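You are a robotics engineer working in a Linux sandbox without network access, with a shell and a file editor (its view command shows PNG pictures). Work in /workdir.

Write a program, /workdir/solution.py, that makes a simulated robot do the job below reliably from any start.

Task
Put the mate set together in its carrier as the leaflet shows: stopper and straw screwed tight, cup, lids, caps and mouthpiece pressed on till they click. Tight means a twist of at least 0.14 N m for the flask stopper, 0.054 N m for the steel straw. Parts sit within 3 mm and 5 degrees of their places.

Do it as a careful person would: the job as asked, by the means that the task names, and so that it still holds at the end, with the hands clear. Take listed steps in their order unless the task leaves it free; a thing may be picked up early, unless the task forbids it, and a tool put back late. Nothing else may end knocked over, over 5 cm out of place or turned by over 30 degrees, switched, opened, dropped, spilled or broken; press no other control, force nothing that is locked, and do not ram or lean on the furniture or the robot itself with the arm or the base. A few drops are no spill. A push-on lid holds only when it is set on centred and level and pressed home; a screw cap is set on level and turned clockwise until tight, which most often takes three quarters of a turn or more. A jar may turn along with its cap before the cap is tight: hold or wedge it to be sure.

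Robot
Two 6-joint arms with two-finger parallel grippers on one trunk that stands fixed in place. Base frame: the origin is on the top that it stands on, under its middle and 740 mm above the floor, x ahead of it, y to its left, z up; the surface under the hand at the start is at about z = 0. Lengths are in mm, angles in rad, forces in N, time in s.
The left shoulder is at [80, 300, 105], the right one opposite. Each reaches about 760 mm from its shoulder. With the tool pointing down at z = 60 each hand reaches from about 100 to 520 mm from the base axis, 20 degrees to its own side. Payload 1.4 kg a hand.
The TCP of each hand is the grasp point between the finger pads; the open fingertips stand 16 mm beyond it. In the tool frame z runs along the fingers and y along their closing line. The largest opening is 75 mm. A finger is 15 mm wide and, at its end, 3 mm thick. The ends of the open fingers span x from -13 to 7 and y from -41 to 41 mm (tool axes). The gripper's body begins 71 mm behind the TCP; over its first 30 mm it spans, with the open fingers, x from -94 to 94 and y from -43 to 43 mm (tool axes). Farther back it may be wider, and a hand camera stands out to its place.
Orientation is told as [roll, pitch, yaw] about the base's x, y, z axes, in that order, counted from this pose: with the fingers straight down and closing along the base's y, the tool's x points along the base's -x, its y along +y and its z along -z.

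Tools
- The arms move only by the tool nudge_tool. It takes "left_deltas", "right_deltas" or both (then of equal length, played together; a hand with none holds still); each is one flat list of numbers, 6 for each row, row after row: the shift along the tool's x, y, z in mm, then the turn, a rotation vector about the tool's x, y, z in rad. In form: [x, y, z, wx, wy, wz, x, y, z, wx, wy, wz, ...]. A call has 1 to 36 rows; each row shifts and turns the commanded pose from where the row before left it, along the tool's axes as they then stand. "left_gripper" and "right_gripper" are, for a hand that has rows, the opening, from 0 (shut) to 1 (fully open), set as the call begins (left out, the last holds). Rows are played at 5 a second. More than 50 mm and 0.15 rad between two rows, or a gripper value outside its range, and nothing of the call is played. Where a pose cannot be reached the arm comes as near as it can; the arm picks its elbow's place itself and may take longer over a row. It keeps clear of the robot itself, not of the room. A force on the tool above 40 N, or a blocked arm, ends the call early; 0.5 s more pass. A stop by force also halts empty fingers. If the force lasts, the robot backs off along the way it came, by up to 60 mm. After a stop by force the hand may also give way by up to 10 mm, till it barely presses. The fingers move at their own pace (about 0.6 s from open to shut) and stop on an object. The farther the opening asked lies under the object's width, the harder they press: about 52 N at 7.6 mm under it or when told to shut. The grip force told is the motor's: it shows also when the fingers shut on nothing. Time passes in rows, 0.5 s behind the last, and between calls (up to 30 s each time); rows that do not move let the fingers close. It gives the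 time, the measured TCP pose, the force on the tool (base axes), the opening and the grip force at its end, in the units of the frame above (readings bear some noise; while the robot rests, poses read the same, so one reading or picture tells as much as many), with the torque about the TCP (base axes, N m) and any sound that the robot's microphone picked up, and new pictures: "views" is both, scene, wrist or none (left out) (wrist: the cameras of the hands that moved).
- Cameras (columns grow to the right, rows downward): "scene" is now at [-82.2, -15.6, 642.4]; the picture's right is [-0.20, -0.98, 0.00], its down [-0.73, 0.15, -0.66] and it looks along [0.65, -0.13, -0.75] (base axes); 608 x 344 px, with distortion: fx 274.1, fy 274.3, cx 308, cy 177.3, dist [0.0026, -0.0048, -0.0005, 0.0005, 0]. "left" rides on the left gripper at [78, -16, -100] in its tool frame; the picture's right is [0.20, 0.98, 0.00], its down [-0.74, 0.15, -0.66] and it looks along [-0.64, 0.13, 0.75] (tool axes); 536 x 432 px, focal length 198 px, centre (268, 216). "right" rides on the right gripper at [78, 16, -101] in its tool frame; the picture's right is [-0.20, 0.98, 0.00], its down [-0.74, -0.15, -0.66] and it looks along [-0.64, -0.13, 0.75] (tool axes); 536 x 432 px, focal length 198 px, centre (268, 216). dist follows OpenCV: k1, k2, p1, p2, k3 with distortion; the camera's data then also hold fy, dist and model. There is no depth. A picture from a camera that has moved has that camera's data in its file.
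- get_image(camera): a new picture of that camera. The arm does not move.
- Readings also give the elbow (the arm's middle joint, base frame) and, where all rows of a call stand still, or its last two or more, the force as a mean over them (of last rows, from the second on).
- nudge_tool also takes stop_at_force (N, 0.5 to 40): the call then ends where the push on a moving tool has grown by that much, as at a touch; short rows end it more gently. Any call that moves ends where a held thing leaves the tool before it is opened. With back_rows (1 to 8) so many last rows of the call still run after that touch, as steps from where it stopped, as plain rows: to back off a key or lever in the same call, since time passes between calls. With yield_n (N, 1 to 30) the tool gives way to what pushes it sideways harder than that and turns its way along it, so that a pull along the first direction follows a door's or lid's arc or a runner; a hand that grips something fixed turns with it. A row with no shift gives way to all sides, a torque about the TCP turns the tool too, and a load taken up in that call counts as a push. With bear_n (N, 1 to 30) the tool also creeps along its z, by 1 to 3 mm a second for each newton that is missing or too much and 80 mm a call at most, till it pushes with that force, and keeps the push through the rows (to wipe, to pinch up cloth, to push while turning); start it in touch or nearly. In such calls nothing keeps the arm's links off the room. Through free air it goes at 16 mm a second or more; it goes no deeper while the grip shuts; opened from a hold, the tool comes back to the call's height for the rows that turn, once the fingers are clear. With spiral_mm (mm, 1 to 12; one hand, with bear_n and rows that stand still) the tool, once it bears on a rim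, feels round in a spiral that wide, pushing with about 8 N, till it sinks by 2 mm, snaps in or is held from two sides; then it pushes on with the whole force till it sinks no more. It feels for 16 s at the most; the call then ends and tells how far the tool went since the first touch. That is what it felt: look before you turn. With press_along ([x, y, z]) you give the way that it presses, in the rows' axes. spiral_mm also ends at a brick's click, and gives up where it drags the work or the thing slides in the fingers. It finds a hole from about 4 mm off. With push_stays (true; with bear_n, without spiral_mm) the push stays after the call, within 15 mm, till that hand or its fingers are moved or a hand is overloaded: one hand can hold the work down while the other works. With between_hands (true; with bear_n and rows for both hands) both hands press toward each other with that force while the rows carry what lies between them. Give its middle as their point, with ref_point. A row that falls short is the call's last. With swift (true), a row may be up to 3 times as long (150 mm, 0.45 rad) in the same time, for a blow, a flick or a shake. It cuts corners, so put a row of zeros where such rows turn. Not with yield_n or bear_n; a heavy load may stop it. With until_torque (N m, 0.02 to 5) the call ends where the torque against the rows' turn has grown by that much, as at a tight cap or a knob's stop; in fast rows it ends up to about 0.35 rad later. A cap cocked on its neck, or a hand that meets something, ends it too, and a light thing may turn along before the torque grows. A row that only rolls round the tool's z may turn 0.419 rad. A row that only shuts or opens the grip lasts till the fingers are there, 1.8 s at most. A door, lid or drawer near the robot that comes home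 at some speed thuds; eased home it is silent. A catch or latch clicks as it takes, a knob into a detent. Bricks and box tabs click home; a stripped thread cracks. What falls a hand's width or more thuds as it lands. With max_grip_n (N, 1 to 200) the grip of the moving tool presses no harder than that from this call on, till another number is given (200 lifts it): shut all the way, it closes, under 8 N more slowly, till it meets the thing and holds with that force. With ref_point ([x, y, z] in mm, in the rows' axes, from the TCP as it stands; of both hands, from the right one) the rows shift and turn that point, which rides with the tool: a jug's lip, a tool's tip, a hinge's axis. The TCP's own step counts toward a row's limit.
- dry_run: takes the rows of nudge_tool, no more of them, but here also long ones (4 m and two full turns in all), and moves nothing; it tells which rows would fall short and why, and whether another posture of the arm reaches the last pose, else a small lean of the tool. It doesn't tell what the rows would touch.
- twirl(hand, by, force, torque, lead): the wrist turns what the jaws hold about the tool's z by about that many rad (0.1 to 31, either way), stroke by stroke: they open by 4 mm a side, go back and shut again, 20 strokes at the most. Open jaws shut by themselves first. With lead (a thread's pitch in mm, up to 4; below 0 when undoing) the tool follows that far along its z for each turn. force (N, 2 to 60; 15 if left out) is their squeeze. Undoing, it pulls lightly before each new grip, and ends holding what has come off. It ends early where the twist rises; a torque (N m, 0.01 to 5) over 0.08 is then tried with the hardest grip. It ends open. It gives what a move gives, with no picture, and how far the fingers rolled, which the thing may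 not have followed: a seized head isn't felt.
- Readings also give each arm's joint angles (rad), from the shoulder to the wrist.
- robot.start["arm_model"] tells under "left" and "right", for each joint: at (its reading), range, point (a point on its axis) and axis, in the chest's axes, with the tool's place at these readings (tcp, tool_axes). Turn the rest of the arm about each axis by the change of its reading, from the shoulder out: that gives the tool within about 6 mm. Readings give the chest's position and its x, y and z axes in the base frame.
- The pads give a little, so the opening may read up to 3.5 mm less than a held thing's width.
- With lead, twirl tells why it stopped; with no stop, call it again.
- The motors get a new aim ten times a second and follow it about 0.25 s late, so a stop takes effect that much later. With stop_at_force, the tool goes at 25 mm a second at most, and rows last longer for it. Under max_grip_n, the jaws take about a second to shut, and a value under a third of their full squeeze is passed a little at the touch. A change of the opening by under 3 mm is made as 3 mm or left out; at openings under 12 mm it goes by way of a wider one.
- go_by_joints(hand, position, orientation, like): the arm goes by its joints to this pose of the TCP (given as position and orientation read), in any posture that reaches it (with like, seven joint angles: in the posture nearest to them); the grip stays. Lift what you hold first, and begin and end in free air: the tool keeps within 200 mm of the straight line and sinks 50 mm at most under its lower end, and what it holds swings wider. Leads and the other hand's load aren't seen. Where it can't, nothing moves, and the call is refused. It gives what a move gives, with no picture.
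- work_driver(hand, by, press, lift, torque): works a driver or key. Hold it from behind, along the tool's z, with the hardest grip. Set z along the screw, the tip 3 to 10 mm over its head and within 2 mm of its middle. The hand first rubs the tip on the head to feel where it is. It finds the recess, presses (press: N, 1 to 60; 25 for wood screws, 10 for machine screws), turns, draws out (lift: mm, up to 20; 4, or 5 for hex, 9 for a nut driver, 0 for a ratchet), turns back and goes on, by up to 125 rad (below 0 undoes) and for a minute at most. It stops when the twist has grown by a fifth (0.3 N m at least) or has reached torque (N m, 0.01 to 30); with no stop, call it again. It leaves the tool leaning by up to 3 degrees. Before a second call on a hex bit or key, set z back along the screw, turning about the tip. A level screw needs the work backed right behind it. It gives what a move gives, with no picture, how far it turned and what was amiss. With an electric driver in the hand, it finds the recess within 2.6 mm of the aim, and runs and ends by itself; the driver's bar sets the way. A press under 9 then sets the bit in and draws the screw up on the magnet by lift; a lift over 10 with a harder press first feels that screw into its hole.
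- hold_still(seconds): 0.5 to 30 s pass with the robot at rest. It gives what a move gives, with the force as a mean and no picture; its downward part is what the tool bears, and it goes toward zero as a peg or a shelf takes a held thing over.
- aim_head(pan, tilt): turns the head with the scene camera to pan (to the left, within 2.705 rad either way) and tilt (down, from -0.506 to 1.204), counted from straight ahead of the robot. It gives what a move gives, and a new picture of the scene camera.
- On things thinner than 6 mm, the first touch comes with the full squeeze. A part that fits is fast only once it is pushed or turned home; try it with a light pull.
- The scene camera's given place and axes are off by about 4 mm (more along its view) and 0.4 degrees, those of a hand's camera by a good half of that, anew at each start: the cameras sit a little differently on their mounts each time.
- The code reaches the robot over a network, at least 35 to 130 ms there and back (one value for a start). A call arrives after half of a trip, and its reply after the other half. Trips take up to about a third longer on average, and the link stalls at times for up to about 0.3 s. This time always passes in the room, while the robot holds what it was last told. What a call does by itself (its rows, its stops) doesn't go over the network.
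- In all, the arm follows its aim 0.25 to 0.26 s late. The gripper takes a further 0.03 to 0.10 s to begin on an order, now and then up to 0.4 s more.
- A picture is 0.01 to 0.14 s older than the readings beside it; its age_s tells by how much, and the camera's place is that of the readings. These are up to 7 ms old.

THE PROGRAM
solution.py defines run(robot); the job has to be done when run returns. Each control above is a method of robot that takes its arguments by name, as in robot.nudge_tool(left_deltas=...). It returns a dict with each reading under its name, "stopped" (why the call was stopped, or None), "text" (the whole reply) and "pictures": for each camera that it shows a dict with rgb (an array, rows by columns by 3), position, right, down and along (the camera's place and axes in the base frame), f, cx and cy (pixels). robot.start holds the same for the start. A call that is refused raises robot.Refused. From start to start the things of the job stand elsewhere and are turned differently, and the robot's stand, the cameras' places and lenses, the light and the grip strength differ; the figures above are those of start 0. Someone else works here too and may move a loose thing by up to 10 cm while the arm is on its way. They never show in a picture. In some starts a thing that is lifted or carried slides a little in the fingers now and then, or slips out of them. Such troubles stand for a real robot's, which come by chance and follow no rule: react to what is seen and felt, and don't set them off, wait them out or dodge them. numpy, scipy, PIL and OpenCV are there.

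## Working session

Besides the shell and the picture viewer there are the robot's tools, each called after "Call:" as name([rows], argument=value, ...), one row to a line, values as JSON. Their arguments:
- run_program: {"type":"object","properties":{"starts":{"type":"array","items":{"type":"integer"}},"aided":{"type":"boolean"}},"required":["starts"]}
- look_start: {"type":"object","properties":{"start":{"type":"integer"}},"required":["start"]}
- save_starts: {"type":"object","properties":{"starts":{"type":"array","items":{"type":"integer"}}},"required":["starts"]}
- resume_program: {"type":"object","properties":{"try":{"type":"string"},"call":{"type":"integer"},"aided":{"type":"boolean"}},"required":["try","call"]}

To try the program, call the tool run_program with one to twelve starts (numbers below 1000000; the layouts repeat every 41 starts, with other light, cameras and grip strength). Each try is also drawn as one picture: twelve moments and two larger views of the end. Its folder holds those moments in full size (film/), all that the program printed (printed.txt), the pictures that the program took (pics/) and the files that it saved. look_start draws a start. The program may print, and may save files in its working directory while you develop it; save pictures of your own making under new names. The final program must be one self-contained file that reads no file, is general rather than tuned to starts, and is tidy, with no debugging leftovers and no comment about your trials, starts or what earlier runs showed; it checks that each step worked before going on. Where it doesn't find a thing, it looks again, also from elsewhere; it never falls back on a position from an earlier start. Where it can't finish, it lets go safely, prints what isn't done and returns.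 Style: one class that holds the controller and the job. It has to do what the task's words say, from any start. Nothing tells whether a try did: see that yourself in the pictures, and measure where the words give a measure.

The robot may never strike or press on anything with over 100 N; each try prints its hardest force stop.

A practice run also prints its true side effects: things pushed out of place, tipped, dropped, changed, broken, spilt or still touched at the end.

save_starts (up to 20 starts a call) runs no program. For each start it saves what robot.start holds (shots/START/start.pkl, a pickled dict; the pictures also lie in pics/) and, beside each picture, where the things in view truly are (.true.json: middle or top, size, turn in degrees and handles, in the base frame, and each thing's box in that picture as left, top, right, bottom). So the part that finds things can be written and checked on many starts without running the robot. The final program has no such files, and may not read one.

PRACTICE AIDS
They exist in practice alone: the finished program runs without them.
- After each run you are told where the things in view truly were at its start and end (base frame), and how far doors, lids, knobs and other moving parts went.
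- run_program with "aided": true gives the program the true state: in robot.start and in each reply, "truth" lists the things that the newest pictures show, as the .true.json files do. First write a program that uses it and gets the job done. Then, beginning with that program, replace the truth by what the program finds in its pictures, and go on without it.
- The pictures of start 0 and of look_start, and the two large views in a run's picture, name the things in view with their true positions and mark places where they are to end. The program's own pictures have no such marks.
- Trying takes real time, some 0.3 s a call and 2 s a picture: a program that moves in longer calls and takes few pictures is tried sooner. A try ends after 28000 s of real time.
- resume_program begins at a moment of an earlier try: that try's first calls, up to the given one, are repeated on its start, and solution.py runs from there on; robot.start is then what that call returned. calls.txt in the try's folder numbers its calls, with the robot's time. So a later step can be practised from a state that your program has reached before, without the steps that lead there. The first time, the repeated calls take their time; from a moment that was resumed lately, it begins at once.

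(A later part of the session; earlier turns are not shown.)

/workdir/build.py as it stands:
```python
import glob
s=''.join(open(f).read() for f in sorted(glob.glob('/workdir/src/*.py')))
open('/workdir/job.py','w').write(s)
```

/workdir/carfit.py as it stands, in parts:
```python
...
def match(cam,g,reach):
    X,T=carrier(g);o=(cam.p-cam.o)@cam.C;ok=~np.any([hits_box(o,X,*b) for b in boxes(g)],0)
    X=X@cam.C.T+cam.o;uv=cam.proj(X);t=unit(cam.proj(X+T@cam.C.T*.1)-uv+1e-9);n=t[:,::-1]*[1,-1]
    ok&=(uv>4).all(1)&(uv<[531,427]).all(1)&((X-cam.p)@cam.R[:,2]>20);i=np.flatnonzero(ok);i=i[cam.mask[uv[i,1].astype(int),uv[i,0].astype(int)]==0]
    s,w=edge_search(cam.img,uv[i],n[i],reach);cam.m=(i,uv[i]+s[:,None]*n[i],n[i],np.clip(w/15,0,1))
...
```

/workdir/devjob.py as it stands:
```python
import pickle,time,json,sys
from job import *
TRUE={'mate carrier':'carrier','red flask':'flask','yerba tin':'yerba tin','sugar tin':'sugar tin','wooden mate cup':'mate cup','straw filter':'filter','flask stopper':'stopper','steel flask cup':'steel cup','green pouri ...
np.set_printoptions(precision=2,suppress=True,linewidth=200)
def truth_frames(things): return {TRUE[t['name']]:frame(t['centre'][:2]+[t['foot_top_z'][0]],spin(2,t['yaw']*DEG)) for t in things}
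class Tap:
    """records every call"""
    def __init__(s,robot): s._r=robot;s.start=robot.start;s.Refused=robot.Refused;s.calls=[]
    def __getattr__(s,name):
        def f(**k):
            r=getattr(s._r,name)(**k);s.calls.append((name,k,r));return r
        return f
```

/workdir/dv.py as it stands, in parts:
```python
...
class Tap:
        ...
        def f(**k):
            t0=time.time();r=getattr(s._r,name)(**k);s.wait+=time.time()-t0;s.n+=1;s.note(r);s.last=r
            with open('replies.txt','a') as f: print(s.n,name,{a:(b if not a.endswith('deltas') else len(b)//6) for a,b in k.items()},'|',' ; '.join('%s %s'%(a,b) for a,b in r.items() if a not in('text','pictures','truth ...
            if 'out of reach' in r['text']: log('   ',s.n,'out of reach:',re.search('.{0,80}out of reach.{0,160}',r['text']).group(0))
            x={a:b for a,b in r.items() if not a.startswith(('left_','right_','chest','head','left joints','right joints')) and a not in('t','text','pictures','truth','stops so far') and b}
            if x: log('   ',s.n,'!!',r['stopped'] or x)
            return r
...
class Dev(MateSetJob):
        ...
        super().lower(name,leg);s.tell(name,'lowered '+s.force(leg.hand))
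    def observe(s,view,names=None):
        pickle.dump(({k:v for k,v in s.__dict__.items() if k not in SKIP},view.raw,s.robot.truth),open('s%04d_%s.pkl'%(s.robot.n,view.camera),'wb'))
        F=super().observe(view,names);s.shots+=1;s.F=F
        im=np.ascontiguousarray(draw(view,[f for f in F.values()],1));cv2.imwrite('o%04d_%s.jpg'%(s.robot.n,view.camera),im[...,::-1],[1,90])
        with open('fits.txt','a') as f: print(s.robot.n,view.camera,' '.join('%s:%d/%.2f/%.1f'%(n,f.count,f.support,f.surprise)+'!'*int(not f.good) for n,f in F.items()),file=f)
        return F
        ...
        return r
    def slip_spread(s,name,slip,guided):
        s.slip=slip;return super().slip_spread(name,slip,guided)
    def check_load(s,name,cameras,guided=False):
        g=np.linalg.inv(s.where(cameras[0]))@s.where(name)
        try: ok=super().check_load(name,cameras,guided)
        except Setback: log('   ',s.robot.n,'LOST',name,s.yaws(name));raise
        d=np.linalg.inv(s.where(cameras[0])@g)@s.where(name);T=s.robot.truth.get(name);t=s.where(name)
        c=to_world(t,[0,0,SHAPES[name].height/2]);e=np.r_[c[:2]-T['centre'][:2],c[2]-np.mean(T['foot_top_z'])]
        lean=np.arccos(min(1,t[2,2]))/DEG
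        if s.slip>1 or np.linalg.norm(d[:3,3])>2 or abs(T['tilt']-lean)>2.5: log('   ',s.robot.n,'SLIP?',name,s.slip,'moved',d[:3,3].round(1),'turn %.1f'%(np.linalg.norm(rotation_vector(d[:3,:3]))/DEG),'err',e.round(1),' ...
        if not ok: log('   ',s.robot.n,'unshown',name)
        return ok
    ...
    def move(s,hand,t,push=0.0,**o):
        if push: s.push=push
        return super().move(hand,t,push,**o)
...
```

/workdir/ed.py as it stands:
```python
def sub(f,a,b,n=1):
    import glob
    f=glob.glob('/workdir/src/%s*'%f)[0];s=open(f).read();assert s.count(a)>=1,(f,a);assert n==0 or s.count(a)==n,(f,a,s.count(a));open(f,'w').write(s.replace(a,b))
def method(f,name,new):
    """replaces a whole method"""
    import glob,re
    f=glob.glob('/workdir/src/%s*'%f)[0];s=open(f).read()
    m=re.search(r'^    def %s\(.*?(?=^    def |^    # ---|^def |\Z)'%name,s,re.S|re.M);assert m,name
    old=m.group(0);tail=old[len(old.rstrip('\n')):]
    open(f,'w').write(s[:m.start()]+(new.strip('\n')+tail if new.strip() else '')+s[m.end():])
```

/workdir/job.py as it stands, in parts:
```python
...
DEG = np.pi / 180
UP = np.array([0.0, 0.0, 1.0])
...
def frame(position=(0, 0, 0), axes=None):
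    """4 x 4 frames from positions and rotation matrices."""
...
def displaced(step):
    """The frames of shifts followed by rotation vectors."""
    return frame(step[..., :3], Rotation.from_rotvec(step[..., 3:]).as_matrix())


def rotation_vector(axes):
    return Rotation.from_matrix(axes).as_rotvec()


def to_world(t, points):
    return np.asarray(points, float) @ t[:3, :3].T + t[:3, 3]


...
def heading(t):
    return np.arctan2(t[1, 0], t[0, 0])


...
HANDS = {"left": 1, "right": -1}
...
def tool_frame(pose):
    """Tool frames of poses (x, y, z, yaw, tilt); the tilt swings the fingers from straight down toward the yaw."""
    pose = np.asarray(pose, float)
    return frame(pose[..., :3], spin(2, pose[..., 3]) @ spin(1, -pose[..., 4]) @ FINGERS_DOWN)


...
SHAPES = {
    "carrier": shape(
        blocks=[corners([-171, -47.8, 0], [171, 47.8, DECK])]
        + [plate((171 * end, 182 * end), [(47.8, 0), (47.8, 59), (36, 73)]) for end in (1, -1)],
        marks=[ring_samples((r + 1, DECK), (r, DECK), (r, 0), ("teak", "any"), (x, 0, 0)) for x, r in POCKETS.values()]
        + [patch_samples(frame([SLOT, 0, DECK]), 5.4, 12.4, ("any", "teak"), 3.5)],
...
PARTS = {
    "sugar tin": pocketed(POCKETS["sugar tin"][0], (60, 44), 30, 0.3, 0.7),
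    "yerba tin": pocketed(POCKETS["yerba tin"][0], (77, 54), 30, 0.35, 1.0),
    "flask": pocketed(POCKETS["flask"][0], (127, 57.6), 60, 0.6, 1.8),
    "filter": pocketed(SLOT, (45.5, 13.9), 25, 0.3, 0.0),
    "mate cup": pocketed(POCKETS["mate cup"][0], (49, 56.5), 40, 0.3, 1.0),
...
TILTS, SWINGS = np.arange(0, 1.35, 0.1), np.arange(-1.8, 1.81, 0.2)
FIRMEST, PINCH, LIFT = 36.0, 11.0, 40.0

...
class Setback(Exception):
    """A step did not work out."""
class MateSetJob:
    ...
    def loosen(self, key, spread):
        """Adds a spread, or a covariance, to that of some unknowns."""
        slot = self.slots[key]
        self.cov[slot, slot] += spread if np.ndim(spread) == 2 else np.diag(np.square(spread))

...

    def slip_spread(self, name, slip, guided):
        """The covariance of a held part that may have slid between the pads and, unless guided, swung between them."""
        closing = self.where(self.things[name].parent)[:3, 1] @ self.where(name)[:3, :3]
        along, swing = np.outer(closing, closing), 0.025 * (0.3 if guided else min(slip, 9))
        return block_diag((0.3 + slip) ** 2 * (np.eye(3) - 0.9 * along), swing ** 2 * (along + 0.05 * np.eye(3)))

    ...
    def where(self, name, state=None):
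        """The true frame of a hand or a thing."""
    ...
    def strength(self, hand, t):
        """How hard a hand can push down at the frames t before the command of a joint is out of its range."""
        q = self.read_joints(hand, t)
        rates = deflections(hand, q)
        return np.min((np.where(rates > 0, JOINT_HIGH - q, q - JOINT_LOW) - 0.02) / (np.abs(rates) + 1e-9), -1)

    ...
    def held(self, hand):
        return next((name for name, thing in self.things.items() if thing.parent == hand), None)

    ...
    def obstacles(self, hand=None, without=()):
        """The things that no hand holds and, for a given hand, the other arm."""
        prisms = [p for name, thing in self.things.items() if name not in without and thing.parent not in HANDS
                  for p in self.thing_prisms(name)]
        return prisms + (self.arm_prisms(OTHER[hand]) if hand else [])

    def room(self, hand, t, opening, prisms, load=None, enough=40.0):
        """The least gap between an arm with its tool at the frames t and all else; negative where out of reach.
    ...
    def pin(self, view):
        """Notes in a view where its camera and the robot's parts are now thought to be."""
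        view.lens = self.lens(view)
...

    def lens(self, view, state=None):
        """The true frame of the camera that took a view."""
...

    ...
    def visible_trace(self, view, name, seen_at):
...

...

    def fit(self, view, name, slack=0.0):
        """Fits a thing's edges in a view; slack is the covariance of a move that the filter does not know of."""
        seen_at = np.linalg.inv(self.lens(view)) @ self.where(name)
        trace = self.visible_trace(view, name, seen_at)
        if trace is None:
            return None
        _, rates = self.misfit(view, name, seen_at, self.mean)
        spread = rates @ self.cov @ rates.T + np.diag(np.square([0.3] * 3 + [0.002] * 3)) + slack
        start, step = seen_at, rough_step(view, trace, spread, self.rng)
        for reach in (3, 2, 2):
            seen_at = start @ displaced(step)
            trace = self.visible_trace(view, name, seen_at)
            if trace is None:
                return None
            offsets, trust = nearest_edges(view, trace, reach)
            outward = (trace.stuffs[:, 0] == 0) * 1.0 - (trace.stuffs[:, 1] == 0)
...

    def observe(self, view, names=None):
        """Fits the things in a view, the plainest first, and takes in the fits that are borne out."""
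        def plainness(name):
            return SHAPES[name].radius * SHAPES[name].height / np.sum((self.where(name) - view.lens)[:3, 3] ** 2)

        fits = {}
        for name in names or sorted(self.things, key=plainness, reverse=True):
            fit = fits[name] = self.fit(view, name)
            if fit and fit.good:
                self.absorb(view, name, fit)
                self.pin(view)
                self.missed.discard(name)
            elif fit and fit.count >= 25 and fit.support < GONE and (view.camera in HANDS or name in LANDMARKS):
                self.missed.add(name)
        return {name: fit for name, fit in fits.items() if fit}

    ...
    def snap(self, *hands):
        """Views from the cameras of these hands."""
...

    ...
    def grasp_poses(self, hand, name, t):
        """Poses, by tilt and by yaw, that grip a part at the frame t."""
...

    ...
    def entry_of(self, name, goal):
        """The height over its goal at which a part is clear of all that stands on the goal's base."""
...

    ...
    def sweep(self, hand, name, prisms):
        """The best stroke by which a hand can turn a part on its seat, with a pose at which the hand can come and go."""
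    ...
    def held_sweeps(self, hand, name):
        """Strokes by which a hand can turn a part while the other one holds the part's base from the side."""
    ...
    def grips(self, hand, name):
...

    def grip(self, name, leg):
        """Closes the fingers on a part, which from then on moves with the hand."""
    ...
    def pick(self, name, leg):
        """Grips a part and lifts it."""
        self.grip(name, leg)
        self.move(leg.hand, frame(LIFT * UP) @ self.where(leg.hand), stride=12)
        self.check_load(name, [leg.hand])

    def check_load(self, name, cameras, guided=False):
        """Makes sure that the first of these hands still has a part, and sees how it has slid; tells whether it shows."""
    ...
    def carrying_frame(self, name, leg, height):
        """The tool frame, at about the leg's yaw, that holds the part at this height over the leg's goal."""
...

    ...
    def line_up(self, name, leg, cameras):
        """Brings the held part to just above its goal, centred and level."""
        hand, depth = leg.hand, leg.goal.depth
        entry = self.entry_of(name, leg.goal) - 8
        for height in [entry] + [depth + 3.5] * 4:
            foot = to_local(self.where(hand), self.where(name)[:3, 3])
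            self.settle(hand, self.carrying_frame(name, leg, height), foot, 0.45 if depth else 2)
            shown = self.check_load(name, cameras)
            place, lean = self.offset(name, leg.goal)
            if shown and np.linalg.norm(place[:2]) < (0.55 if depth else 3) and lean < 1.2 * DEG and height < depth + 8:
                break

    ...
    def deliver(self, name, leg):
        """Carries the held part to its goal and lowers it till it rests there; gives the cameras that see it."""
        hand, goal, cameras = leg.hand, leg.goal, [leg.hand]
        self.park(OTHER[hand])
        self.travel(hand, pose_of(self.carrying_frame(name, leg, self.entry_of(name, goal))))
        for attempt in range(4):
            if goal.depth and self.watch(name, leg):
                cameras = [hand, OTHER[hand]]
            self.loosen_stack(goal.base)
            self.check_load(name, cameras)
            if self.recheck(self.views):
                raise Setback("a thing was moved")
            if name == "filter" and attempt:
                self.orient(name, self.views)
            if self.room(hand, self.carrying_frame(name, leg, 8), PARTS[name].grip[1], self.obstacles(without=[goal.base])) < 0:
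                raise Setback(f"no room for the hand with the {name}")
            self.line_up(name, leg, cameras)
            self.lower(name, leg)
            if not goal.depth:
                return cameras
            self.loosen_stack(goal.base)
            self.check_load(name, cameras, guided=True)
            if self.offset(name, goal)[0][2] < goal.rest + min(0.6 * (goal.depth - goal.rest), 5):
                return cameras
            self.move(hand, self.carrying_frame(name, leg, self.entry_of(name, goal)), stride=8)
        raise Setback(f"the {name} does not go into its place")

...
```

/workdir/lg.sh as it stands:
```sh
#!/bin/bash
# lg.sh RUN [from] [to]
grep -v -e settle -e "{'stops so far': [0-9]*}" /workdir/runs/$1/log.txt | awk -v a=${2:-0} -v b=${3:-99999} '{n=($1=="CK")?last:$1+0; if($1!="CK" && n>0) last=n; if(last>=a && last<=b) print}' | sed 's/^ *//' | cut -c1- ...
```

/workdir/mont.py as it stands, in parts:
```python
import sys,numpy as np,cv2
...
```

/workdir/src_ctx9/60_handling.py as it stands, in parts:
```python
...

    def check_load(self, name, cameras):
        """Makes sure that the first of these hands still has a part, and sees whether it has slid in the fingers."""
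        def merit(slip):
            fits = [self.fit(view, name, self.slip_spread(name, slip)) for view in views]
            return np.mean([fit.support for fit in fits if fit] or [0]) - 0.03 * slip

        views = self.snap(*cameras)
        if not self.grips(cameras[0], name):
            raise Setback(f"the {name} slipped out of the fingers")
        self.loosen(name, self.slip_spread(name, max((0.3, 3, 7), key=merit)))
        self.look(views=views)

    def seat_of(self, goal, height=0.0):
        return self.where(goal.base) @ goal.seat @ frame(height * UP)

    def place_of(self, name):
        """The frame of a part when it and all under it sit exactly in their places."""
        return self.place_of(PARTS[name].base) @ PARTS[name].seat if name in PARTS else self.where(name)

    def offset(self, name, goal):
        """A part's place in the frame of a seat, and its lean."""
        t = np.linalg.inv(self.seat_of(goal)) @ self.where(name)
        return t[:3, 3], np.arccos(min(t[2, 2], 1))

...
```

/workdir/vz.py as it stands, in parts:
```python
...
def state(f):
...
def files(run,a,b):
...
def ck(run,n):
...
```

```bash
cd /workdir && ./lg.sh 028_start12 0 60 | grep -E "plan|STAG" | cut -c1-120;  W=150 ./lg.sh 028_start12 1900 2260 | grep -v "out of reach" | head -50
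```

```text
33 plan right merit 13.3 [ 395.17 -177.6    56.01    0.96    0.3 ] [246.75 -88.18  70.02   0.24   0.3 ] carrier 0.1s
33 plan right merit 13.6 [ 234.4  -469.65   59.52   -0.37    0.3 ] [ 233.61 -141.67   73.52    0.74    0.3 ] carrier 0.2
33 plan right merit 12.7 [ 381.94 -493.25   93.19   -0.54    0.4 ] [249.35 -91.65 143.34   1.44   0.4 ] filter 0.2s
33 plan left merit 14.0 [444.18 262.52  33.16  -0.1    0.5 ] [226.95  64.3   33.15  -0.95   0.5 ] None 1.4s
33 plan right merit 9.8 [ 473.3  -200.86   27.31    2.04    0.  ] [ 218.35 -205.67  112.71    0.54    0.  ] sugar tin 0.
33 plan left merit 9.1 [409.16 167.59  23.97  -0.36   0.8 ] [ 198.3  -266.12  131.27   -1.33    0.8 ] yerba tin 0.3s
33 plan right merit 7.8 [527.58 164.51  40.84   0.78   0.9 ] [ 172.01 -346.24  211.84   -0.39    0.9 ] flask 0.3s
33 plan right merit 11.1 [ 375.69 -541.48   49.95   -0.65    0.6 ] [245.76 -92.04 193.09   0.84   0.6 ] straw 0.1s
33 plan right merit 3.3 [ 489.44 -396.59   18.45   -0.22    0.8 ] [ 210.73 -203.62  132.87   -0.26    0.8 ] yellow lid 2
33 plan right merit 7.3 [342.45  48.7   19.21   0.28   0.7 ] [ 193.7  -270.92  155.52   -0.42    0.7 ] green lid 0.2s
34 plan right merit 13.6 [ 366.65 -113.69   70.5     0.55    0.3 ] [ 215.25 -206.07   84.51    0.14    0.3 ] carrier 0.1
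1910 mouthpiece lined up 2 cams off [-0.2 -0.5 16. ] lean 0.4 true [0. 0.] dz 16.2 tilt 2
1913 mouthpiece lowered F[ 0. -1.  2.] T[ 0.02 -0.06 -0.01] op 12.4 g 30 off [-0.6 -0.   9.3] lean 0.3 true [ 0. -1.] dz 9.2 tilt 2
1914 mouthpiece delivered off [ 0.1 -0.2  9. ] lean 0.3 true [ 0. -1.] dz 9.2 tilt 2
1918 !! {'heard': 'snap'}
1923 PRESSED mouthpiece push 14
1923 mouthpiece DONE off [-0.1 -0.2  0. ] lean 0.3 true [0. 0.] dz 0.2 tilt 0
CK mouthpiece call 1923 3619s wait 3361 cpu 180 t 3381 rss 328
1923 ASSEMBLE yellow cap
1924 plan right merit 4.0 [ 489.7  -396.81   18.34   -0.22    0.8 ] [ 212.28 -204.89  132.97   -0.27    0.8 ] yellow lid 1.7s
1938 SLIP? yellow cap 15 moved [18.3 -6.1 -5.8] turn 6.0 err [ 16.8 -10.4  -6.6] lean 6.8 true 1
1938 picked F[-0.  0. -0.] T[ 0.01 -0.02  0.  ] op 21.1 g 32 yellow cap yaw -64 z 31 tilt 1 xy [497.0, -394.0] pinch [-20.6   6.7  13. ]
1943 SLIP? yellow cap 3 moved [ 0.8 -0.1  0. ] turn 0.2 err [18.8 -9.7 -3.7] lean 1.6 true 9
1948 SLIP? yellow cap 3 moved [ 1.  -0.7 -0.1] turn 0.5 err [ 19.6 -10.5  -4.5] lean 0.6 true 7
1952 SLIP? yellow cap 7 moved [ 2.1 -0.2 -0.3] turn 1.4 err [ 21.5 -10.2  -4.7] lean 1.2 true 6
1957 SLIP? yellow cap 0.3 moved [ 0.7 -0.7 -0. ] turn 0.1 err [ 21.7 -11.1  -5.2] lean 0.1 true 5
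1962 SLIP? yellow cap 0.3 moved [ 0.5 -0.2 -0.1] turn 0.3 err [ 22.3 -11.7  -5.7] lean 0.5 true 5
1967 SLIP? yellow cap 3 moved [ 0.  -0.4 -0. ] turn 0.7 err [ 22.6 -11.8  -5.7] lean 0.7 true 5
1967 yellow cap lined up 2 cams off [-0.1  0.2 13.7] lean 0.7 true [-24.   9.] dz 19.0 tilt 5
1971 yellow cap lowered F[ 1. -0. -0.] T[ 0.   -0.08 -0.04] op 21.1 g 32 off [-4.9 -3.1 -6.6] lean 1.8 true [-28.   8.] dz -1.0 tilt 3
1972 unshown yellow cap
1972 yellow cap delivered off [-4.2 -2.9 -6.9] lean 2.1 true [-28.   8.] dz -1.0 tilt 3
1992 SLIP? yellow cap 0.3 moved [ 1.6 -0.6 -0.3] turn 1.1 err [ 24.3 -12.5  -5.9] lean 2.1 true 5
1997 SLIP? yellow cap 7 moved [-1.   0.8  0.3] turn 1.3 err [ 22.5 -11.3  -6.8] lean 1.6 true 3
2002 SLIP? yellow cap 7 moved [-3.3  0.4  0.5] turn 1.5 err [ 20.  -11.6  -5.5] lean 1.5 true 5
2007 SLIP? yellow cap 0.3 moved [-1.1  0.5  0.2] turn 0.6 err [ 19.1 -11.   -5.2] lean 0.6 true 6
2012 SLIP? yellow cap 7 moved [ 2.4 -0.  -0.6] turn 4.3 err [ 20.7 -10.7  -5.2] lean 4.1 true 6
2017 SLIP? yellow cap 3 moved [ 2.3 -0.2  0. ] turn 1.6 err [ 22.6 -10.6  -7. ] lean 2.1 true 2
2017 yellow cap lined up 2 cams off [ 1.9  0.5 13.8] lean 1.8 true [-22.   7.] dz 21.0 tilt 2
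2021 yellow cap lowered F[-0.  0. -1.] T[-0.08  0.    0.  ] op 21.1 g 32 off [-4.1 -3.7 -8.1] lean 1.6 true [-28.   6.] dz -2.0 tilt 2
2022 unshown yellow cap
2022 yellow cap delivered off [-3.  -3.9 -8.9] lean 1.5 true [-28.   6.] dz -2.0 tilt 2
2042 SLIP? yellow cap 0.3 moved [ 0.3 -0.1 -0.1] turn 0.3 err [ 23.7 -10.6  -6. ] lean 0.4 true 4
2047 SLIP? yellow cap 15 moved [-9.6  0.8  1.4] turn 4.1 err [ 14.3 -10.5  -4.6] lean 4.0 true 4
2050 SLIP? yellow cap 7 moved [0.2 1.5 0.3] turn 0.1 err [15.2 -8.4 -3.4] lean 0.3 true 8
2054 SLIP? yellow cap 0.3 moved [-0.1  0.1  0.2] turn 0.7 err [14.6 -8.2 -3.7] lean 0.8 true 8
2054 yellow cap lined up 2 cams off [ 0.2 -0.1 14.7] lean 0.7 true [-16.   5.] dz 17.0 tilt 8
2058 yellow cap lowered F[-1. -1.  3.] T[-0.04 -0.12  0.  ] op 21.1 g 32 off [1.1 0.  7.2] lean 0.3 true [-15.   6.] dz 9.0 tilt 8
2059 SLIP? yellow cap 0.3 moved [ 0.6 -0.1 -0.4] turn 0.4 err [15.8 -8.7 -3.8] lean 0.5 true 8
2062 SLIP? yellow cap 0.3 moved [ 0.7 -0.2  0. ] turn 0.1 err [16.7 -9.2 -3.6] lean 0.1 true 7
2065 SLIP? yellow cap 0.3 moved [ 0.4 -0.1 -0. ] turn 0.1 err [17.  -8.5 -4. ] lean 0.8 true 8
2070 SLIP? yellow cap 7 moved [ 2.  -0.7 -0.1] turn 0.7 err [18.8 -9.5 -4.1] lean 1.1 true 8
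2075 SLIP? yellow cap 3 moved [ 0.1 -0.2  0.1] turn 0.9 err [ 19.2 -10.3  -4.3] lean 0.9 true 7
2080 SLIP? yellow cap 3 moved [ 0.1 -0.1 -0.1] turn 0.6 err [ 18.6 -10.   -4.4] lean 0.9 true 8
2085 SLIP? yellow cap 7 moved [ 0.4 -0.3 -0. ] turn 0.4 err [ 18.6 -10.3  -4.3] lean 0.2 true 7
2085 yellow cap lined up 2 cams off [-0.1 -1.  14.1] lean 0.5 true [-20.   7.] dz 17.0 tilt 7
2089 yellow cap lowered F[-0.  1.  0.] T[-0.01 -0.04 -0.02] op 21.1 g 32 off [-2.6 -2.7 -5.6] lean 1.3 true [-22.   6.] dz -3.0 tilt 6
2090 SLIP? yellow cap 0.3 moved [-2.3  1.5 -0.1] turn 1.3 err [16.3 -8.9 -4.9] lean 2.2 true 6
2090 yellow cap delivered off [-4.6 -2.2 -6.2] lean 2.1 true [-22.   6.] dz -3.0 tilt 6
2104 UNPRESSED yellow cap push 36
2104 SETBACK yellow cap : the yellow cap does not click | yellow cap:17 | missed set()
```

```bash
cd /workdir && python vz.py 028_start12 1930 1962 "yellow cap" 5 70
```

```text
(no output)
```

View /workdir/v/a.png

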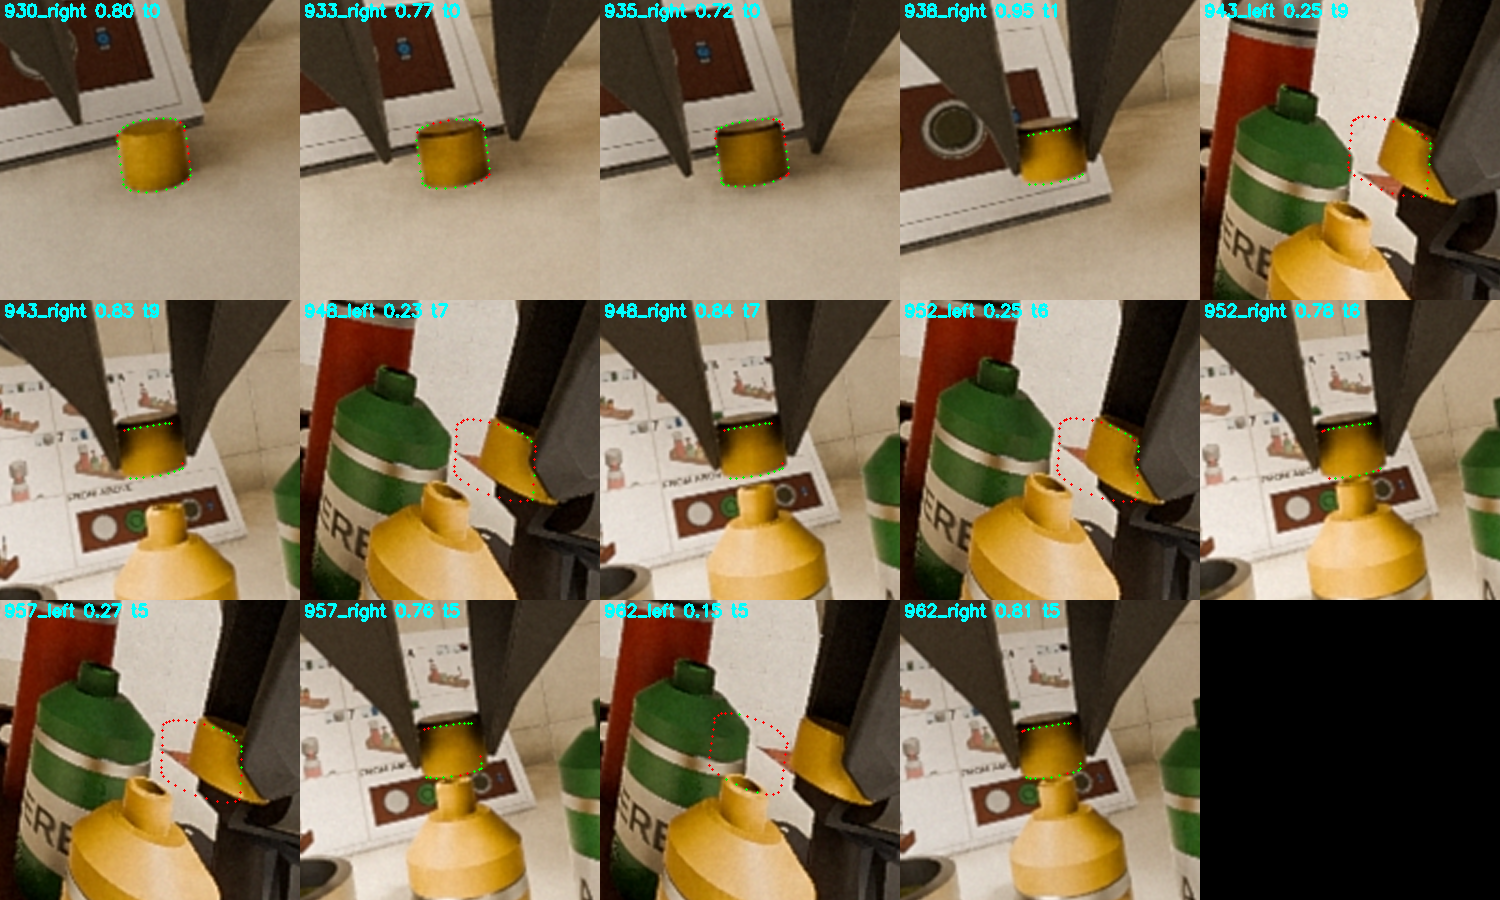

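```bash
cd /workdir && grep -h "SLIP?" runs/02[58]_*/log.txt | python -c "
import sys,re,numpy as np
for l in sys.stdin:
    m=re.match(r'\s*(\d+) SLIP\? (.*) ([\d.]+) moved \[(.*?)\] turn ([\d.]+) err \[(.*?)\] lean (\S+) true (\S+)',l)
    mv=np.array(m[4].split(),float);e=np.array(m[6].split(),float)
    if (np.linalg.norm(mv)>3.5 or float(m[5])>4) and not ('cap' in m[2] and int(m[1])>1900): print(m[1],m[2],m[3],'mv',mv,'turn',m[5],'err %.0f'%np.linalg.norm(e),'lean',m[7],m[8])
"; W=140 ./lg.sh 028_start19 255 330 | head -40
```

```text
343 mate cup 3 mv [ 3.3  1.2 -1.5] turn 7.0 err 3 lean 5.3 7
346 mate cup 3 mv [4.1 3.6 1.7] turn 3.3 err 2 lean 4.5 4
1011 green cap 3 mv [ 0.2 -0.4 -0.6] turn 6.4 err 3 lean 6.4 0
182 filter 7 mv [-0.4 -0.2 -1.9] turn 6.5 err 2 lean 2.0 2
223 mate cup 3 mv [ 0.1  0.5 -4.8] turn 0.1 err 2 lean 1.2 1
238 mate cup 3 mv [ 0.  -0.1 -3.8] turn 1.9 err 2 lean 1.7 2
624 steel cup 0.3 mv [1.4 1.1 3.5] turn 0.5 err 4 lean 0.8 1
785 green cap 3 mv [-0.4 -0.  -0.5] turn 5.8 err 1 lean 6.2 1
309 mate cup 7 mv [ -3.8  -2.4 -26.5] turn 3.3 err 8 lean 3.4 3
313 mate cup 3 mv [-7.  -2.8 -1.1] turn 0.8 err 0 lean 1.1 1
264 filter 7 mv [-2.6 -0.9  1.3] turn 6.7 err 3 lean 6.1 0
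295 filter 3 mv [-3.2 -1.2  0.4] turn 4.7 err 3 lean 4.6 1
176 flask 3 mv [-6.1 -0.8 -0.8] turn 2.6 err 2 lean 4.3 4
158 flask 3 mv [ 0.3 -0.4  5.5] turn 0.6 err 4 lean 1.7 2
261 picked F[-4.  4. -2.] T[-0.01 -0.05 -0.01] op 13.3 g 23 filter yaw 111 z 41 tilt 1 xy [446.0, -117.0] pinch [ 0.8  0.2 46. ]
264 SLIP? filter 7 moved [-2.6 -0.9  1.3] turn 6.7 err [0.2 2.9 0.8] lean 6.1 true 0
269 SLIP? filter 0.3 moved [-0.4 -0.2 -0.5] turn 0.4 err [0.9 2.  0.2] lean 0.9 true 7
274 SLIP? filter 3 moved [0.9 0.3 0.2] turn 1.1 err [1.1 2.  0.2] lean 0.9 true 6
276 SLIP? filter 0.3 moved [0.4 0.  0.2] turn 0.4 err [0.4 2.2 0.2] lean 0.5 true 6
281 SLIP? filter 3 moved [ 0.2  0.1 -0. ] turn 0.6 err [0.6 2.4 0.5] lean 0.4 true 5
281 filter lined up 2 cams off [ 0.  -0.4 25.5] lean 0.4 true [-0.  1.] dz 24.0 tilt 5
286 filter lowered F[-0. -1.  0.] T[-0.05 -0.06  0.  ] op 13.3 g 22 off [-2.3  0.8  7.1] lean 0.3 true [-0. -1.] dz 5.0 tilt 5
287 SLIP? filter 0.3 moved [1.  0.4 1.5] turn 0.9 err [-0.1  4.6  1.8] lean 0.8 true 5
290 SLIP? filter 0.3 moved [-1.6 -0.6 -1.4] turn 0.2 err [-0.1  4.5  0.6] lean 0.8 true 2
290 orient 2 views 89 -> 89 filter yaw 87 z 43 tilt 2 xy [223.0, 5.0]
295 SLIP? filter 3 moved [-3.2 -1.2  0.4] turn 4.7 err [0.3 2.9 0.6] lean 4.6 true 1
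300 SLIP? filter 0.3 moved [-0.3 -0.1 -0.2] turn 0.2 err [1.4 2.4 0.7] lean 0.3 true 6
304 SLIP? filter 0.3 moved [-0. -0. -0.] turn 0.3 err [0.4 3.1 0.6] lean 0.3 true 5
309 SLIP? filter 0.3 moved [ 0.1 -0.   0. ] turn 0.2 err [1.5 2.9 0.6] lean 0.2 true 5
309 filter lined up 2 cams off [ 0.4 -0.3 24.7] lean 0.2 true [-1.  1.] dz 23.0 tilt 5
311 filter lowered F[-0.  0.  4.] T[ 0.07 -0.01  0.01] op 12.9 g 22 off [ 0.2 -0.4 24.1] lean 0.1 true [-0.  1.] dz 23.0 tilt 6
312 SLIP? filter 0.3 moved [0.2 0.  0.2] turn 0.1 err [0.6 2.4 0.5] lean 0.1 true 6
315 SLIP? filter 3 moved [ 1.1  0.4 -0.2] turn 1.7 err [0.6 3.3 1.2] lean 2.6 true 7
316 orient 2 views 88 -> 88 filter yaw 87 z 42 tilt 7 xy [221.0, 10.0]
321 SLIP? filter 0.3 moved [ 0.   0.1 -0.5] turn 1.2 err [0.4 3.2 0.4] lean 1.3 true 4
```

```bash
cd /workdir && python vz.py 028_start19 258 281 "filter" 5 60
```

```text
(no output)
```

View /workdir/v/a.png

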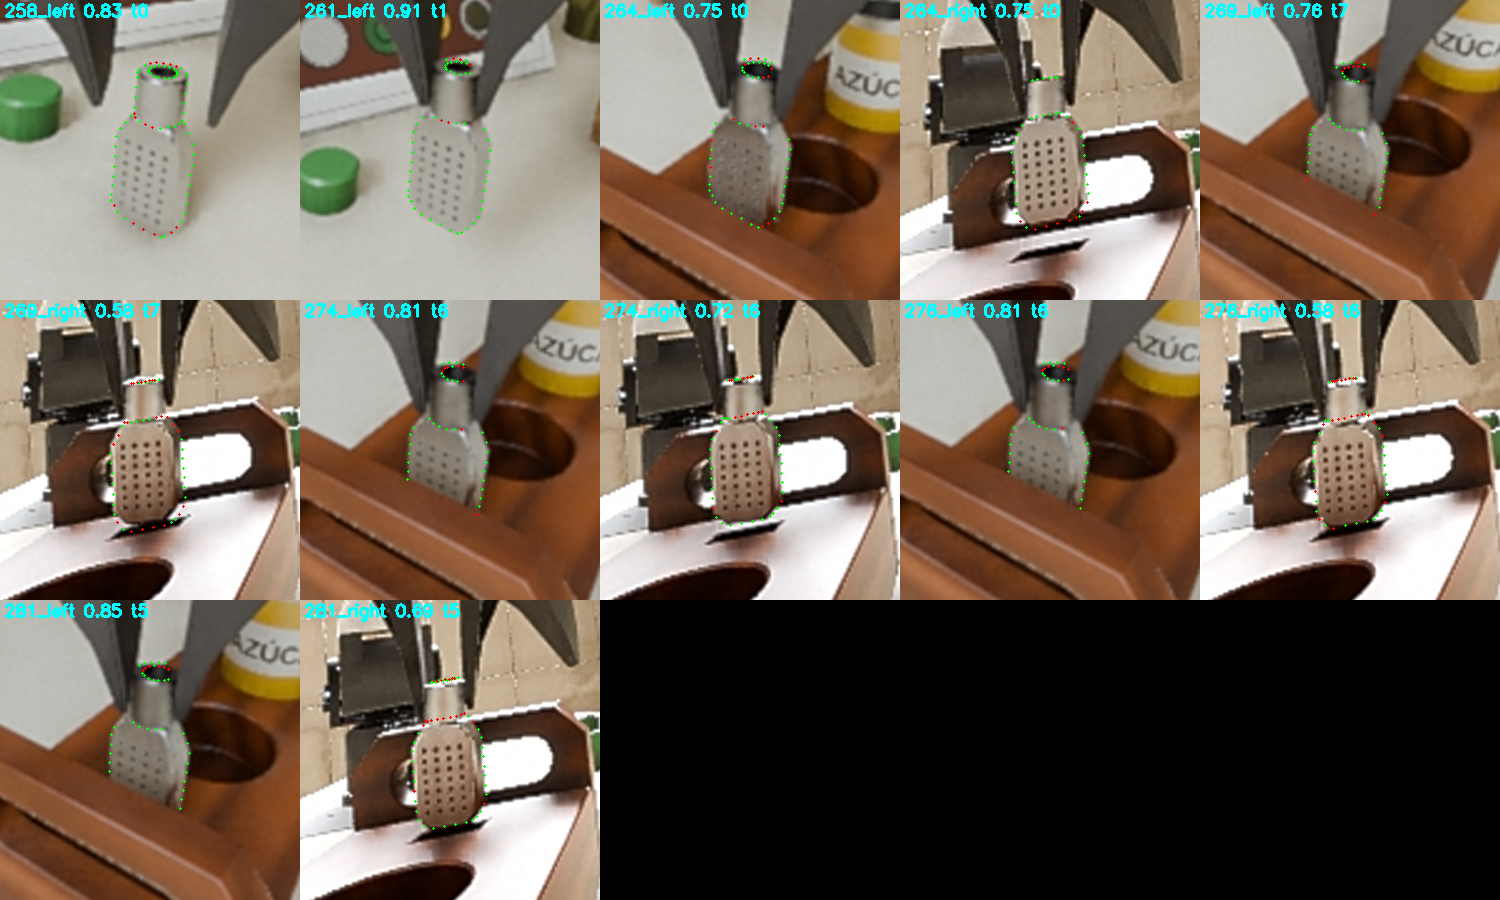

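```bash
cd /workdir && cat > /tmp/e.py <<'EOF'
from ed import *
method('30','slip_spread','''    def slip_spread(self, name, slide, swing):
        """The covariance of a held part that may have slid and swung between the pads by about so much."""
        closing = self.where(self.things[name].parent)[:3, 1] @ self.where(name)[:3, :3]
        along, lever = np.outer(closing, closing), np.eye(6)
        lever[:3, 3:] = np.cross(np.eye(3), PARTS[name].grip[0] * UP)
        return lever @ block_diag(min(slide, SHAPES[name].height / 6) ** 2 * (np.eye(3) - 0.9 * along),
                                  swing ** 2 * (along + 0.05 * np.eye(3))) @ lever.T
''')
method('60','check_load','''    def check_load(self, name, cameras):
        """Makes sure that the first of these hands still has a part, and sees how it has slid; tells whether it shows."""
        self.views, options = self.snap(*cameras), []
        if not self.grips(cameras[0], name):
            raise Setback(f"the {name} slipped out of the fingers")
        for view in self.views:
            self.observe(view, without=name)
        mean, cov = self.mean, self.cov
        traces = [self.visible_trace(view, name, np.linalg.inv(self.lens(view)) @ self.where(name)) for view in self.views]
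        counts = np.array([len(trace.at) if trace else 0 for trace in traces])
        for slide, swing, doubt in SLIPS:
            if not options or max(options)[0] < 0.9 - doubt:
                self.mean, self.cov = mean, cov.copy()
                self.loosen(name, self.slip_spread(name, slide, swing))
                fits = [self.observe(view, [name]).get(name) for view in self.views]
                shares = [fit.support * min(1.15 * fit.count / (count + 1), 1) if fit else 0 for fit, count in zip(fits, counts)]
                options.append((np.average(shares, weights=np.sqrt(counts) + 1e-6) - doubt, slide + swing, max(shares), self.mean, self.cov))
                self.mean = mean
                for view in self.views:
                    self.pin(view)
        _, _, support, self.mean, self.cov = max(options)
        return support > 0.5
''')
sub('22','FIRMEST, PINCH','SLIPS = ((0.6, 0.008, 0.0), (3, 0.012, 0.08), (3, 0.08, 0.16), (12, 0.012, 0.18), (12, 0.2, 0.28))\nFIRMEST, PINCH')
sub('60','self.check_load(name, cameras, guided=True)','self.check_load(name, cameras)')
sub('50','def observe(self, view, names=None):','def observe(self, view, names=None, without=None):')
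sub('50','names or sorted(self.things, key=plainness, reverse=True):','names or sorted(set(self.things) - {without}, key=plainness, reverse=True):')
sub('50','''    def fit(self, view, name, slack=0.0):
        """Fits a thing's edges in a view; slack is the covariance of a move that the filter does not know of."""''','''    def fit(self, view, name):
        """Fits a thing's edges in a view."""''')
sub('50','[0.002] * 3)) + slack','[0.002] * 3))')
EOF
python /tmp/e.py; python build.py; cat > t17.py <<'EOF'
"""replays check_load on saved views, as it was and with the estimate put off"""
import sys,collections
from vz import *
from scipy.linalg import block_diag
rng=np.random.default_rng(1);R=collections.defaultdict(list)
def old(J,name,slip,guided=False):
    c=J.where(J.things[name].parent)[:3,1]@J.where(name)[:3,:3];a=np.outer(c,c);s=0.025*(0.3 if guided else min(slip,9))
    return block_diag((0.3+slip)**2*(np.eye(3)-0.9*a),s**2*(a+0.05*np.eye(3)))
def err(J,name):
    T=J.T[name];t=J.where(name);c=to_world(t,[0,0,SHAPES[name].height/2])
    return np.linalg.norm(np.r_[c[:2]-T['centre'][:2],c[2]-np.mean(T['foot_top_z'])]),abs(np.arccos(min(1,t[2,2]))/DEG-T['tilt'])
def case(run,n,verbose=False):
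    F=files(run,n,n);S=[state(f) for f in F];J=S[0][0];hs=[h for h in HANDS if J.held(h)]
    if not hs or any(v.camera=='scene' for _,v in S): return
    h=hs[0];name=J.held(h);S.sort(key=lambda p:p[1].camera!=h);J=S[0][0];views=[v for _,v in S]
    if views[0].camera!=h: return
    J.loosen(name,-old(J,name,J.slip));sl=J.slots[name]
    if np.linalg.eigvalsh(J.cov[sl,sl]).min()<-1e-6: J.loosen(name,old(J,name,J.slip)-old(J,name,J.slip,True))
    J.snap=lambda *c:views;m,c,t0=J.mean.copy(),J.cov.copy(),J.where(name);e0=err(J,name);loc=J.things[name].local.copy()
    cl=J.where(h)[:3,1]@t0[:3,:3];p=PARTS[name].grip[0]*UP;out=[]
    for kind,d in (('none',np.eye(4)),('slide',frame(min(6,SHAPES[name].height/5)*UP)),('swing',frame(p)@displaced(np.r_[0,0,0,cl*0.11*rng.choice([-1,1])])@frame(-p))):
        J.mean,J.cov=m.copy(),c.copy();J.things[name].local=loc@d
        for v in views: J.pin(v)
        J.check_load(name,[v.camera for v in views]);x=np.linalg.inv(t0)@J.where(name)
        out.append((np.linalg.norm(x[:3,3]),np.linalg.norm(rotation_vector(x[:3,:3]))/DEG))
    if verbose: print(run,n,name,len(views),'before',np.round(e0,1),np.round(out,1).tolist())
    if e0[1]<2.5 and e0[0]<4: R[name,len(views)].append(np.ravel(out))
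if __name__=='__main__':
    for a in(('028_start19',264),('028_start19',295),('028_start12',1938),('028_start34',324)): case(*a,True)
    for run in sys.argv[1:]:
        N=sorted({int(f.split('/')[-1][1:5]) for f in files(run,40,1100)})
        for n in rng.permutation(N)[:110]: case(run,n)
    for k,x in sorted(R.items()):
        x=np.array(x);print('%-11s %d n%2d'%(*k,len(x)),' | '.join('%s med %.1f/%.1f max %.1f/%.1f'%(kind,*np.median(x[:,2*i:2*i+2],0),*x[:,2*i:2*i+2].max(0)) for i,kind in enumerate(('none','slide','swing'))))
EOF
time python t17.py 028_start34 028_start46 028_start19
```

```text
028_start19 264 filter 2 before [3.4 0.3] [[5.5, 1.2], [3.9, 4.3], [4.7, 5.1]]
028_start19 295 filter 2 before [3.6 1. ] [[0.9, 0.3], [1.4, 0.6], [4.3, 6.4]]
028_start12 1938 yellow cap 1 before [4.9 0.2] [[1.0, 0.3], [1.3, 0.2], [1.1, 0.4]]
028_start34 324 straw 2 before [2.  1.2] [[1.0, 0.5], [1.8, 1.4], [7.8, 6.0]]
filter      1 n 1 none med 0.3/0.1 max 0.3/0.1 | slide med 6.1/0.1 max 6.1/0.1 | swing med 5.2/6.3 max 5.2/6.3
filter      2 n 8 none med 0.9/0.3 max 5.5/1.2 | slide med 1.8/0.6 max 5.0/4.3 | swing med 4.3/6.2 max 5.2/6.4
flask       1 n 1 none med 3.7/0.6 max 3.7/0.6 | slide med 4.5/0.6 max 4.5/0.6 | swing med 1.1/0.2 max 1.1/0.2
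flask       2 n 4 none med 1.9/0.2 max 2.8/0.3 | slide med 1.9/0.2 max 2.8/0.3 | swing med 1.8/0.2 max 2.8/0.3
green cap   2 n 3 none med 0.9/0.3 max 1.0/0.4 | slide med 1.0/0.2 max 1.1/0.3 | swing med 1.6/4.7 max 1.7/6.5
green lid   1 n 3 none med 0.5/0.1 max 0.8/0.1 | slide med 0.4/0.1 max 1.5/0.3 | swing med 2.0/5.7 max 2.9/5.8
green lid   2 n 1 none med 0.3/0.8 max 0.3/0.8 | slide med 0.7/0.8 max 0.7/0.8 | swing med 1.8/6.1 max 1.8/6.1
mate cup    1 n 2 none med 0.4/0.2 max 0.6/0.2 | slide med 0.6/0.2 max 0.9/0.2 | swing med 0.4/0.2 max 0.7/0.3
mate cup    2 n 5 none med 0.9/0.2 max 1.6/0.4 | slide med 1.0/0.2 max 2.4/0.5 | swing med 1.0/0.2 max 6.2/6.4
mouthpiece  2 n 2 none med 0.9/0.3 max 1.4/0.5 | slide med 1.0/0.4 max 1.4/0.6 | swing med 1.3/6.2 max 1.8/6.3
steel cup   1 n 1 none med 0.4/0.1 max 0.4/0.1 | slide med 0.7/0.1 max 0.7/0.1 | swing med 0.4/0.2 max 0.4/0.2
steel cup   2 n 7 none med 1.0/0.2 max 1.4/0.3 | slide med 1.0/0.2 max 1.4/0.3 | swing med 0.9/0.2 max 1.4/0.4
stopper     1 n 4 none med 1.0/0.5 max 4.2/0.9 | slide med 1.6/0.6 max 4.3/0.7 | swing med 2.3/3.0 max 4.3/5.9
stopper     2 n 7 none med 0.6/0.2 max 1.5/0.6 | slide med 1.5/0.3 max 4.5/0.5 | swing med 1.2/1.1 max 2.7/6.4
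straw       1 n11 none med 1.2/0.2 max 2.4/0.4 | slide med 1.7/0.5 max 3.1/2.1 | swing med 1.9/2.0 max 7.7/6.2
straw       2 n34 none med 0.8/0.3 max 2.6/0.7 | slide med 1.0/0.4 max 2.7/1.4 | swing med 1.8/1.4 max 8.3/6.3
sugar tin   2 n 8 none med 0.6/0.2 max 2.0/0.4 | slide med 0.8/0.3 max 5.8/1.1 | swing med 0.5/0.2 max 2.1/0.5
yellow cap  1 n 3 none med 0.8/0.2 max 1.4/0.3 | slide med 1.5/0.2 max 2.9/0.2 | swing med 1.4/4.9 max 2.1/6.2
yellow cap  2 n 2 none med 1.1/0.5 max 1.2/0.6 | slide med 2.6/0.8 max 3.7/1.1 | swing med 2.2/5.7 max 2.2/5.9
yellow lid  1 n 1 none med 1.9/0.4 max 1.9/0.4 | slide med 2.0/0.5 max 2.0/0.5 | swing med 1.6/5.4 max 1.6/5.4
yellow lid  2 n 4 none med 0.9/0.3 max 1.3/0.5 | slide med 0.9/0.4 max 1.6/0.7 | swing med 1.8/5.7 max 2.6/5.9
yerba tin   1 n 2 none med 0.7/0.2 max 1.1/0.2 | slide med 0.9/0.3 max 1.0/0.4 | swing med 0.7/0.2 max 1.0/0.2
yerba tin   2 n 5 none med 0.7/0.1 max 2.8/0.3 | slide med 0.7/0.1 max 2.7/0.2 | swing med 0.7/0.2 max 5.4/6.4
real	4m54.221s
user	9m17.711s
sys	0m2.463s
```

```bash
cd /workdir && cat > /tmp/e.py <<'EOF'
from ed import *
sub('60','''            self.move(hand, self.carrying_frame(name, leg, self.entry_of(name, goal)), stride=8)
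        raise Setback(f"the {name} does not go into its place")''','''            self.draw_back(name, leg)
        raise Setback(f"the {name} does not go into its place")

    def draw_back(self, name, leg):
        """Lifts the held part off a goal that did not take it; it may have swung in the fingers."""
        self.move(leg.hand, self.carrying_frame(name, leg, self.entry_of(name, leg.goal)), stride=8)
        self.loosen(name, self.slip_spread(name, 1, 0.04))''')
sub('60','''            self.move(hand, self.carrying_frame(name, leg, self.entry_of(name, goal)), stride=8)
            cameras = None''','''            self.draw_back(name, leg)
            cameras = None''')
sub('60','for attempt in range(4):\n            if goal.depth and self.watch','for attempt in range(6):\n            if goal.depth and self.watch')
EOF
python /tmp/e.py; sed -i 's/def slip_spread(s,name,slip,guided):/def slip_spread(s,name,slide,swing):/; s/s.slip=slip;return super().slip_spread(name,slip,guided)/return super().slip_spread(name,slide,swing)/; s/def check_load(s,name,cameras,guided=False):/def check_load(s,name,cameras):/; s/super().check_load(name,cameras,guided)/super().check_load(name,cameras)/; s/if s.slip>1 or np.linalg.norm(d\[:3,3\])>2 or/if np.linalg.norm(d[:3,3])>3 or np.linalg.norm(rotation_vector(d[:3,:3]))>.04 or/; s/name,s.slip,/name,0,/; s/def observe(s,view,names=None):/def observe(s,view,names=None,without=None):\n        if names and names[0] in PARTS and s.things[names[0]].parent in HANDS: return super().observe(view,names)/; s/F=super().observe(view,names);/F=super().observe(view,names,without);/' dv.py; python build.py; grep -E "ASSEMBLE (stopper|yellow lid)|^CK" runs/028_start12/log.txt | sed -n 5,14p | cut -c1-60; cat > /tmp/t.py <<'EOF'
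from vz import *
import glob
N=sorted(int(f.split('_')[-1][:-4]) for f in glob.glob('runs/028_start12/ck_*.pkl'))
for n in N:
    J=ck('028_start12',n)
    if 'stopper' in J.fastened: break
name='stopper';print(n,J.where(name)[:3,3],J.where('carrier')[:2,3],heading(J.where('carrier')))
prisms=J.obstacles(without=[name,'flask'])
for h in HANDS:
    p=J.grasp_poses(h,name,J.where(name));t=tool_frame(p)
    r=np.min([J.room(h,tool_frame(p+[0,0,z,0,0]),53,prisms,enough=10) for z in(-9,14)],0)
    print(h);print(np.where(r>3,J.strength(h,t).clip(0,99),0).astype(int)[4:])
    s=J.sweep(h,name,prisms);print(s.merit,s.start,s.turn,[round(x.merit,1) for x in J.held_sweeps(h,name)][:10])
EOF
PYTHONPATH=. python /tmp/t.py
```

```text
CK filter call 199 509s wait 373 cpu 69 t 494 rss 328
CK mate cup call 242 601s wait 451 cpu 78 t 589 rss 328
CK straw call 344 866s wait 705 cpu 87 t 868 rss 328
344 ASSEMBLE stopper
CK recover call 655 1489s wait 1302 cpu 105 t 1488 rss 328
655 ASSEMBLE stopper
CK recover call 688 1542s wait 1350 cpu 110 t 1543 rss 328
688 ASSEMBLE stopper
CK recover call 1175 2356s wait 2140 cpu 135 t 2201 rss 328
1175 ASSEMBLE stopperTraceback (most recent call last):
  File "/tmp/t.py", line 1, in <module>
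    from vz import *
  File "/workdir/vz.py", line 3, in <module>
    from dv import *
  File "/workdir/dv.py", line 3, in <module>
    from devjob import *
  File "/workdir/devjob.py", line 2, in <module>
    from job import *
  File "/workdir/job.py", line 11, in <module>
    import cv2
ModuleNotFoundError: No module named 'cv2'
```

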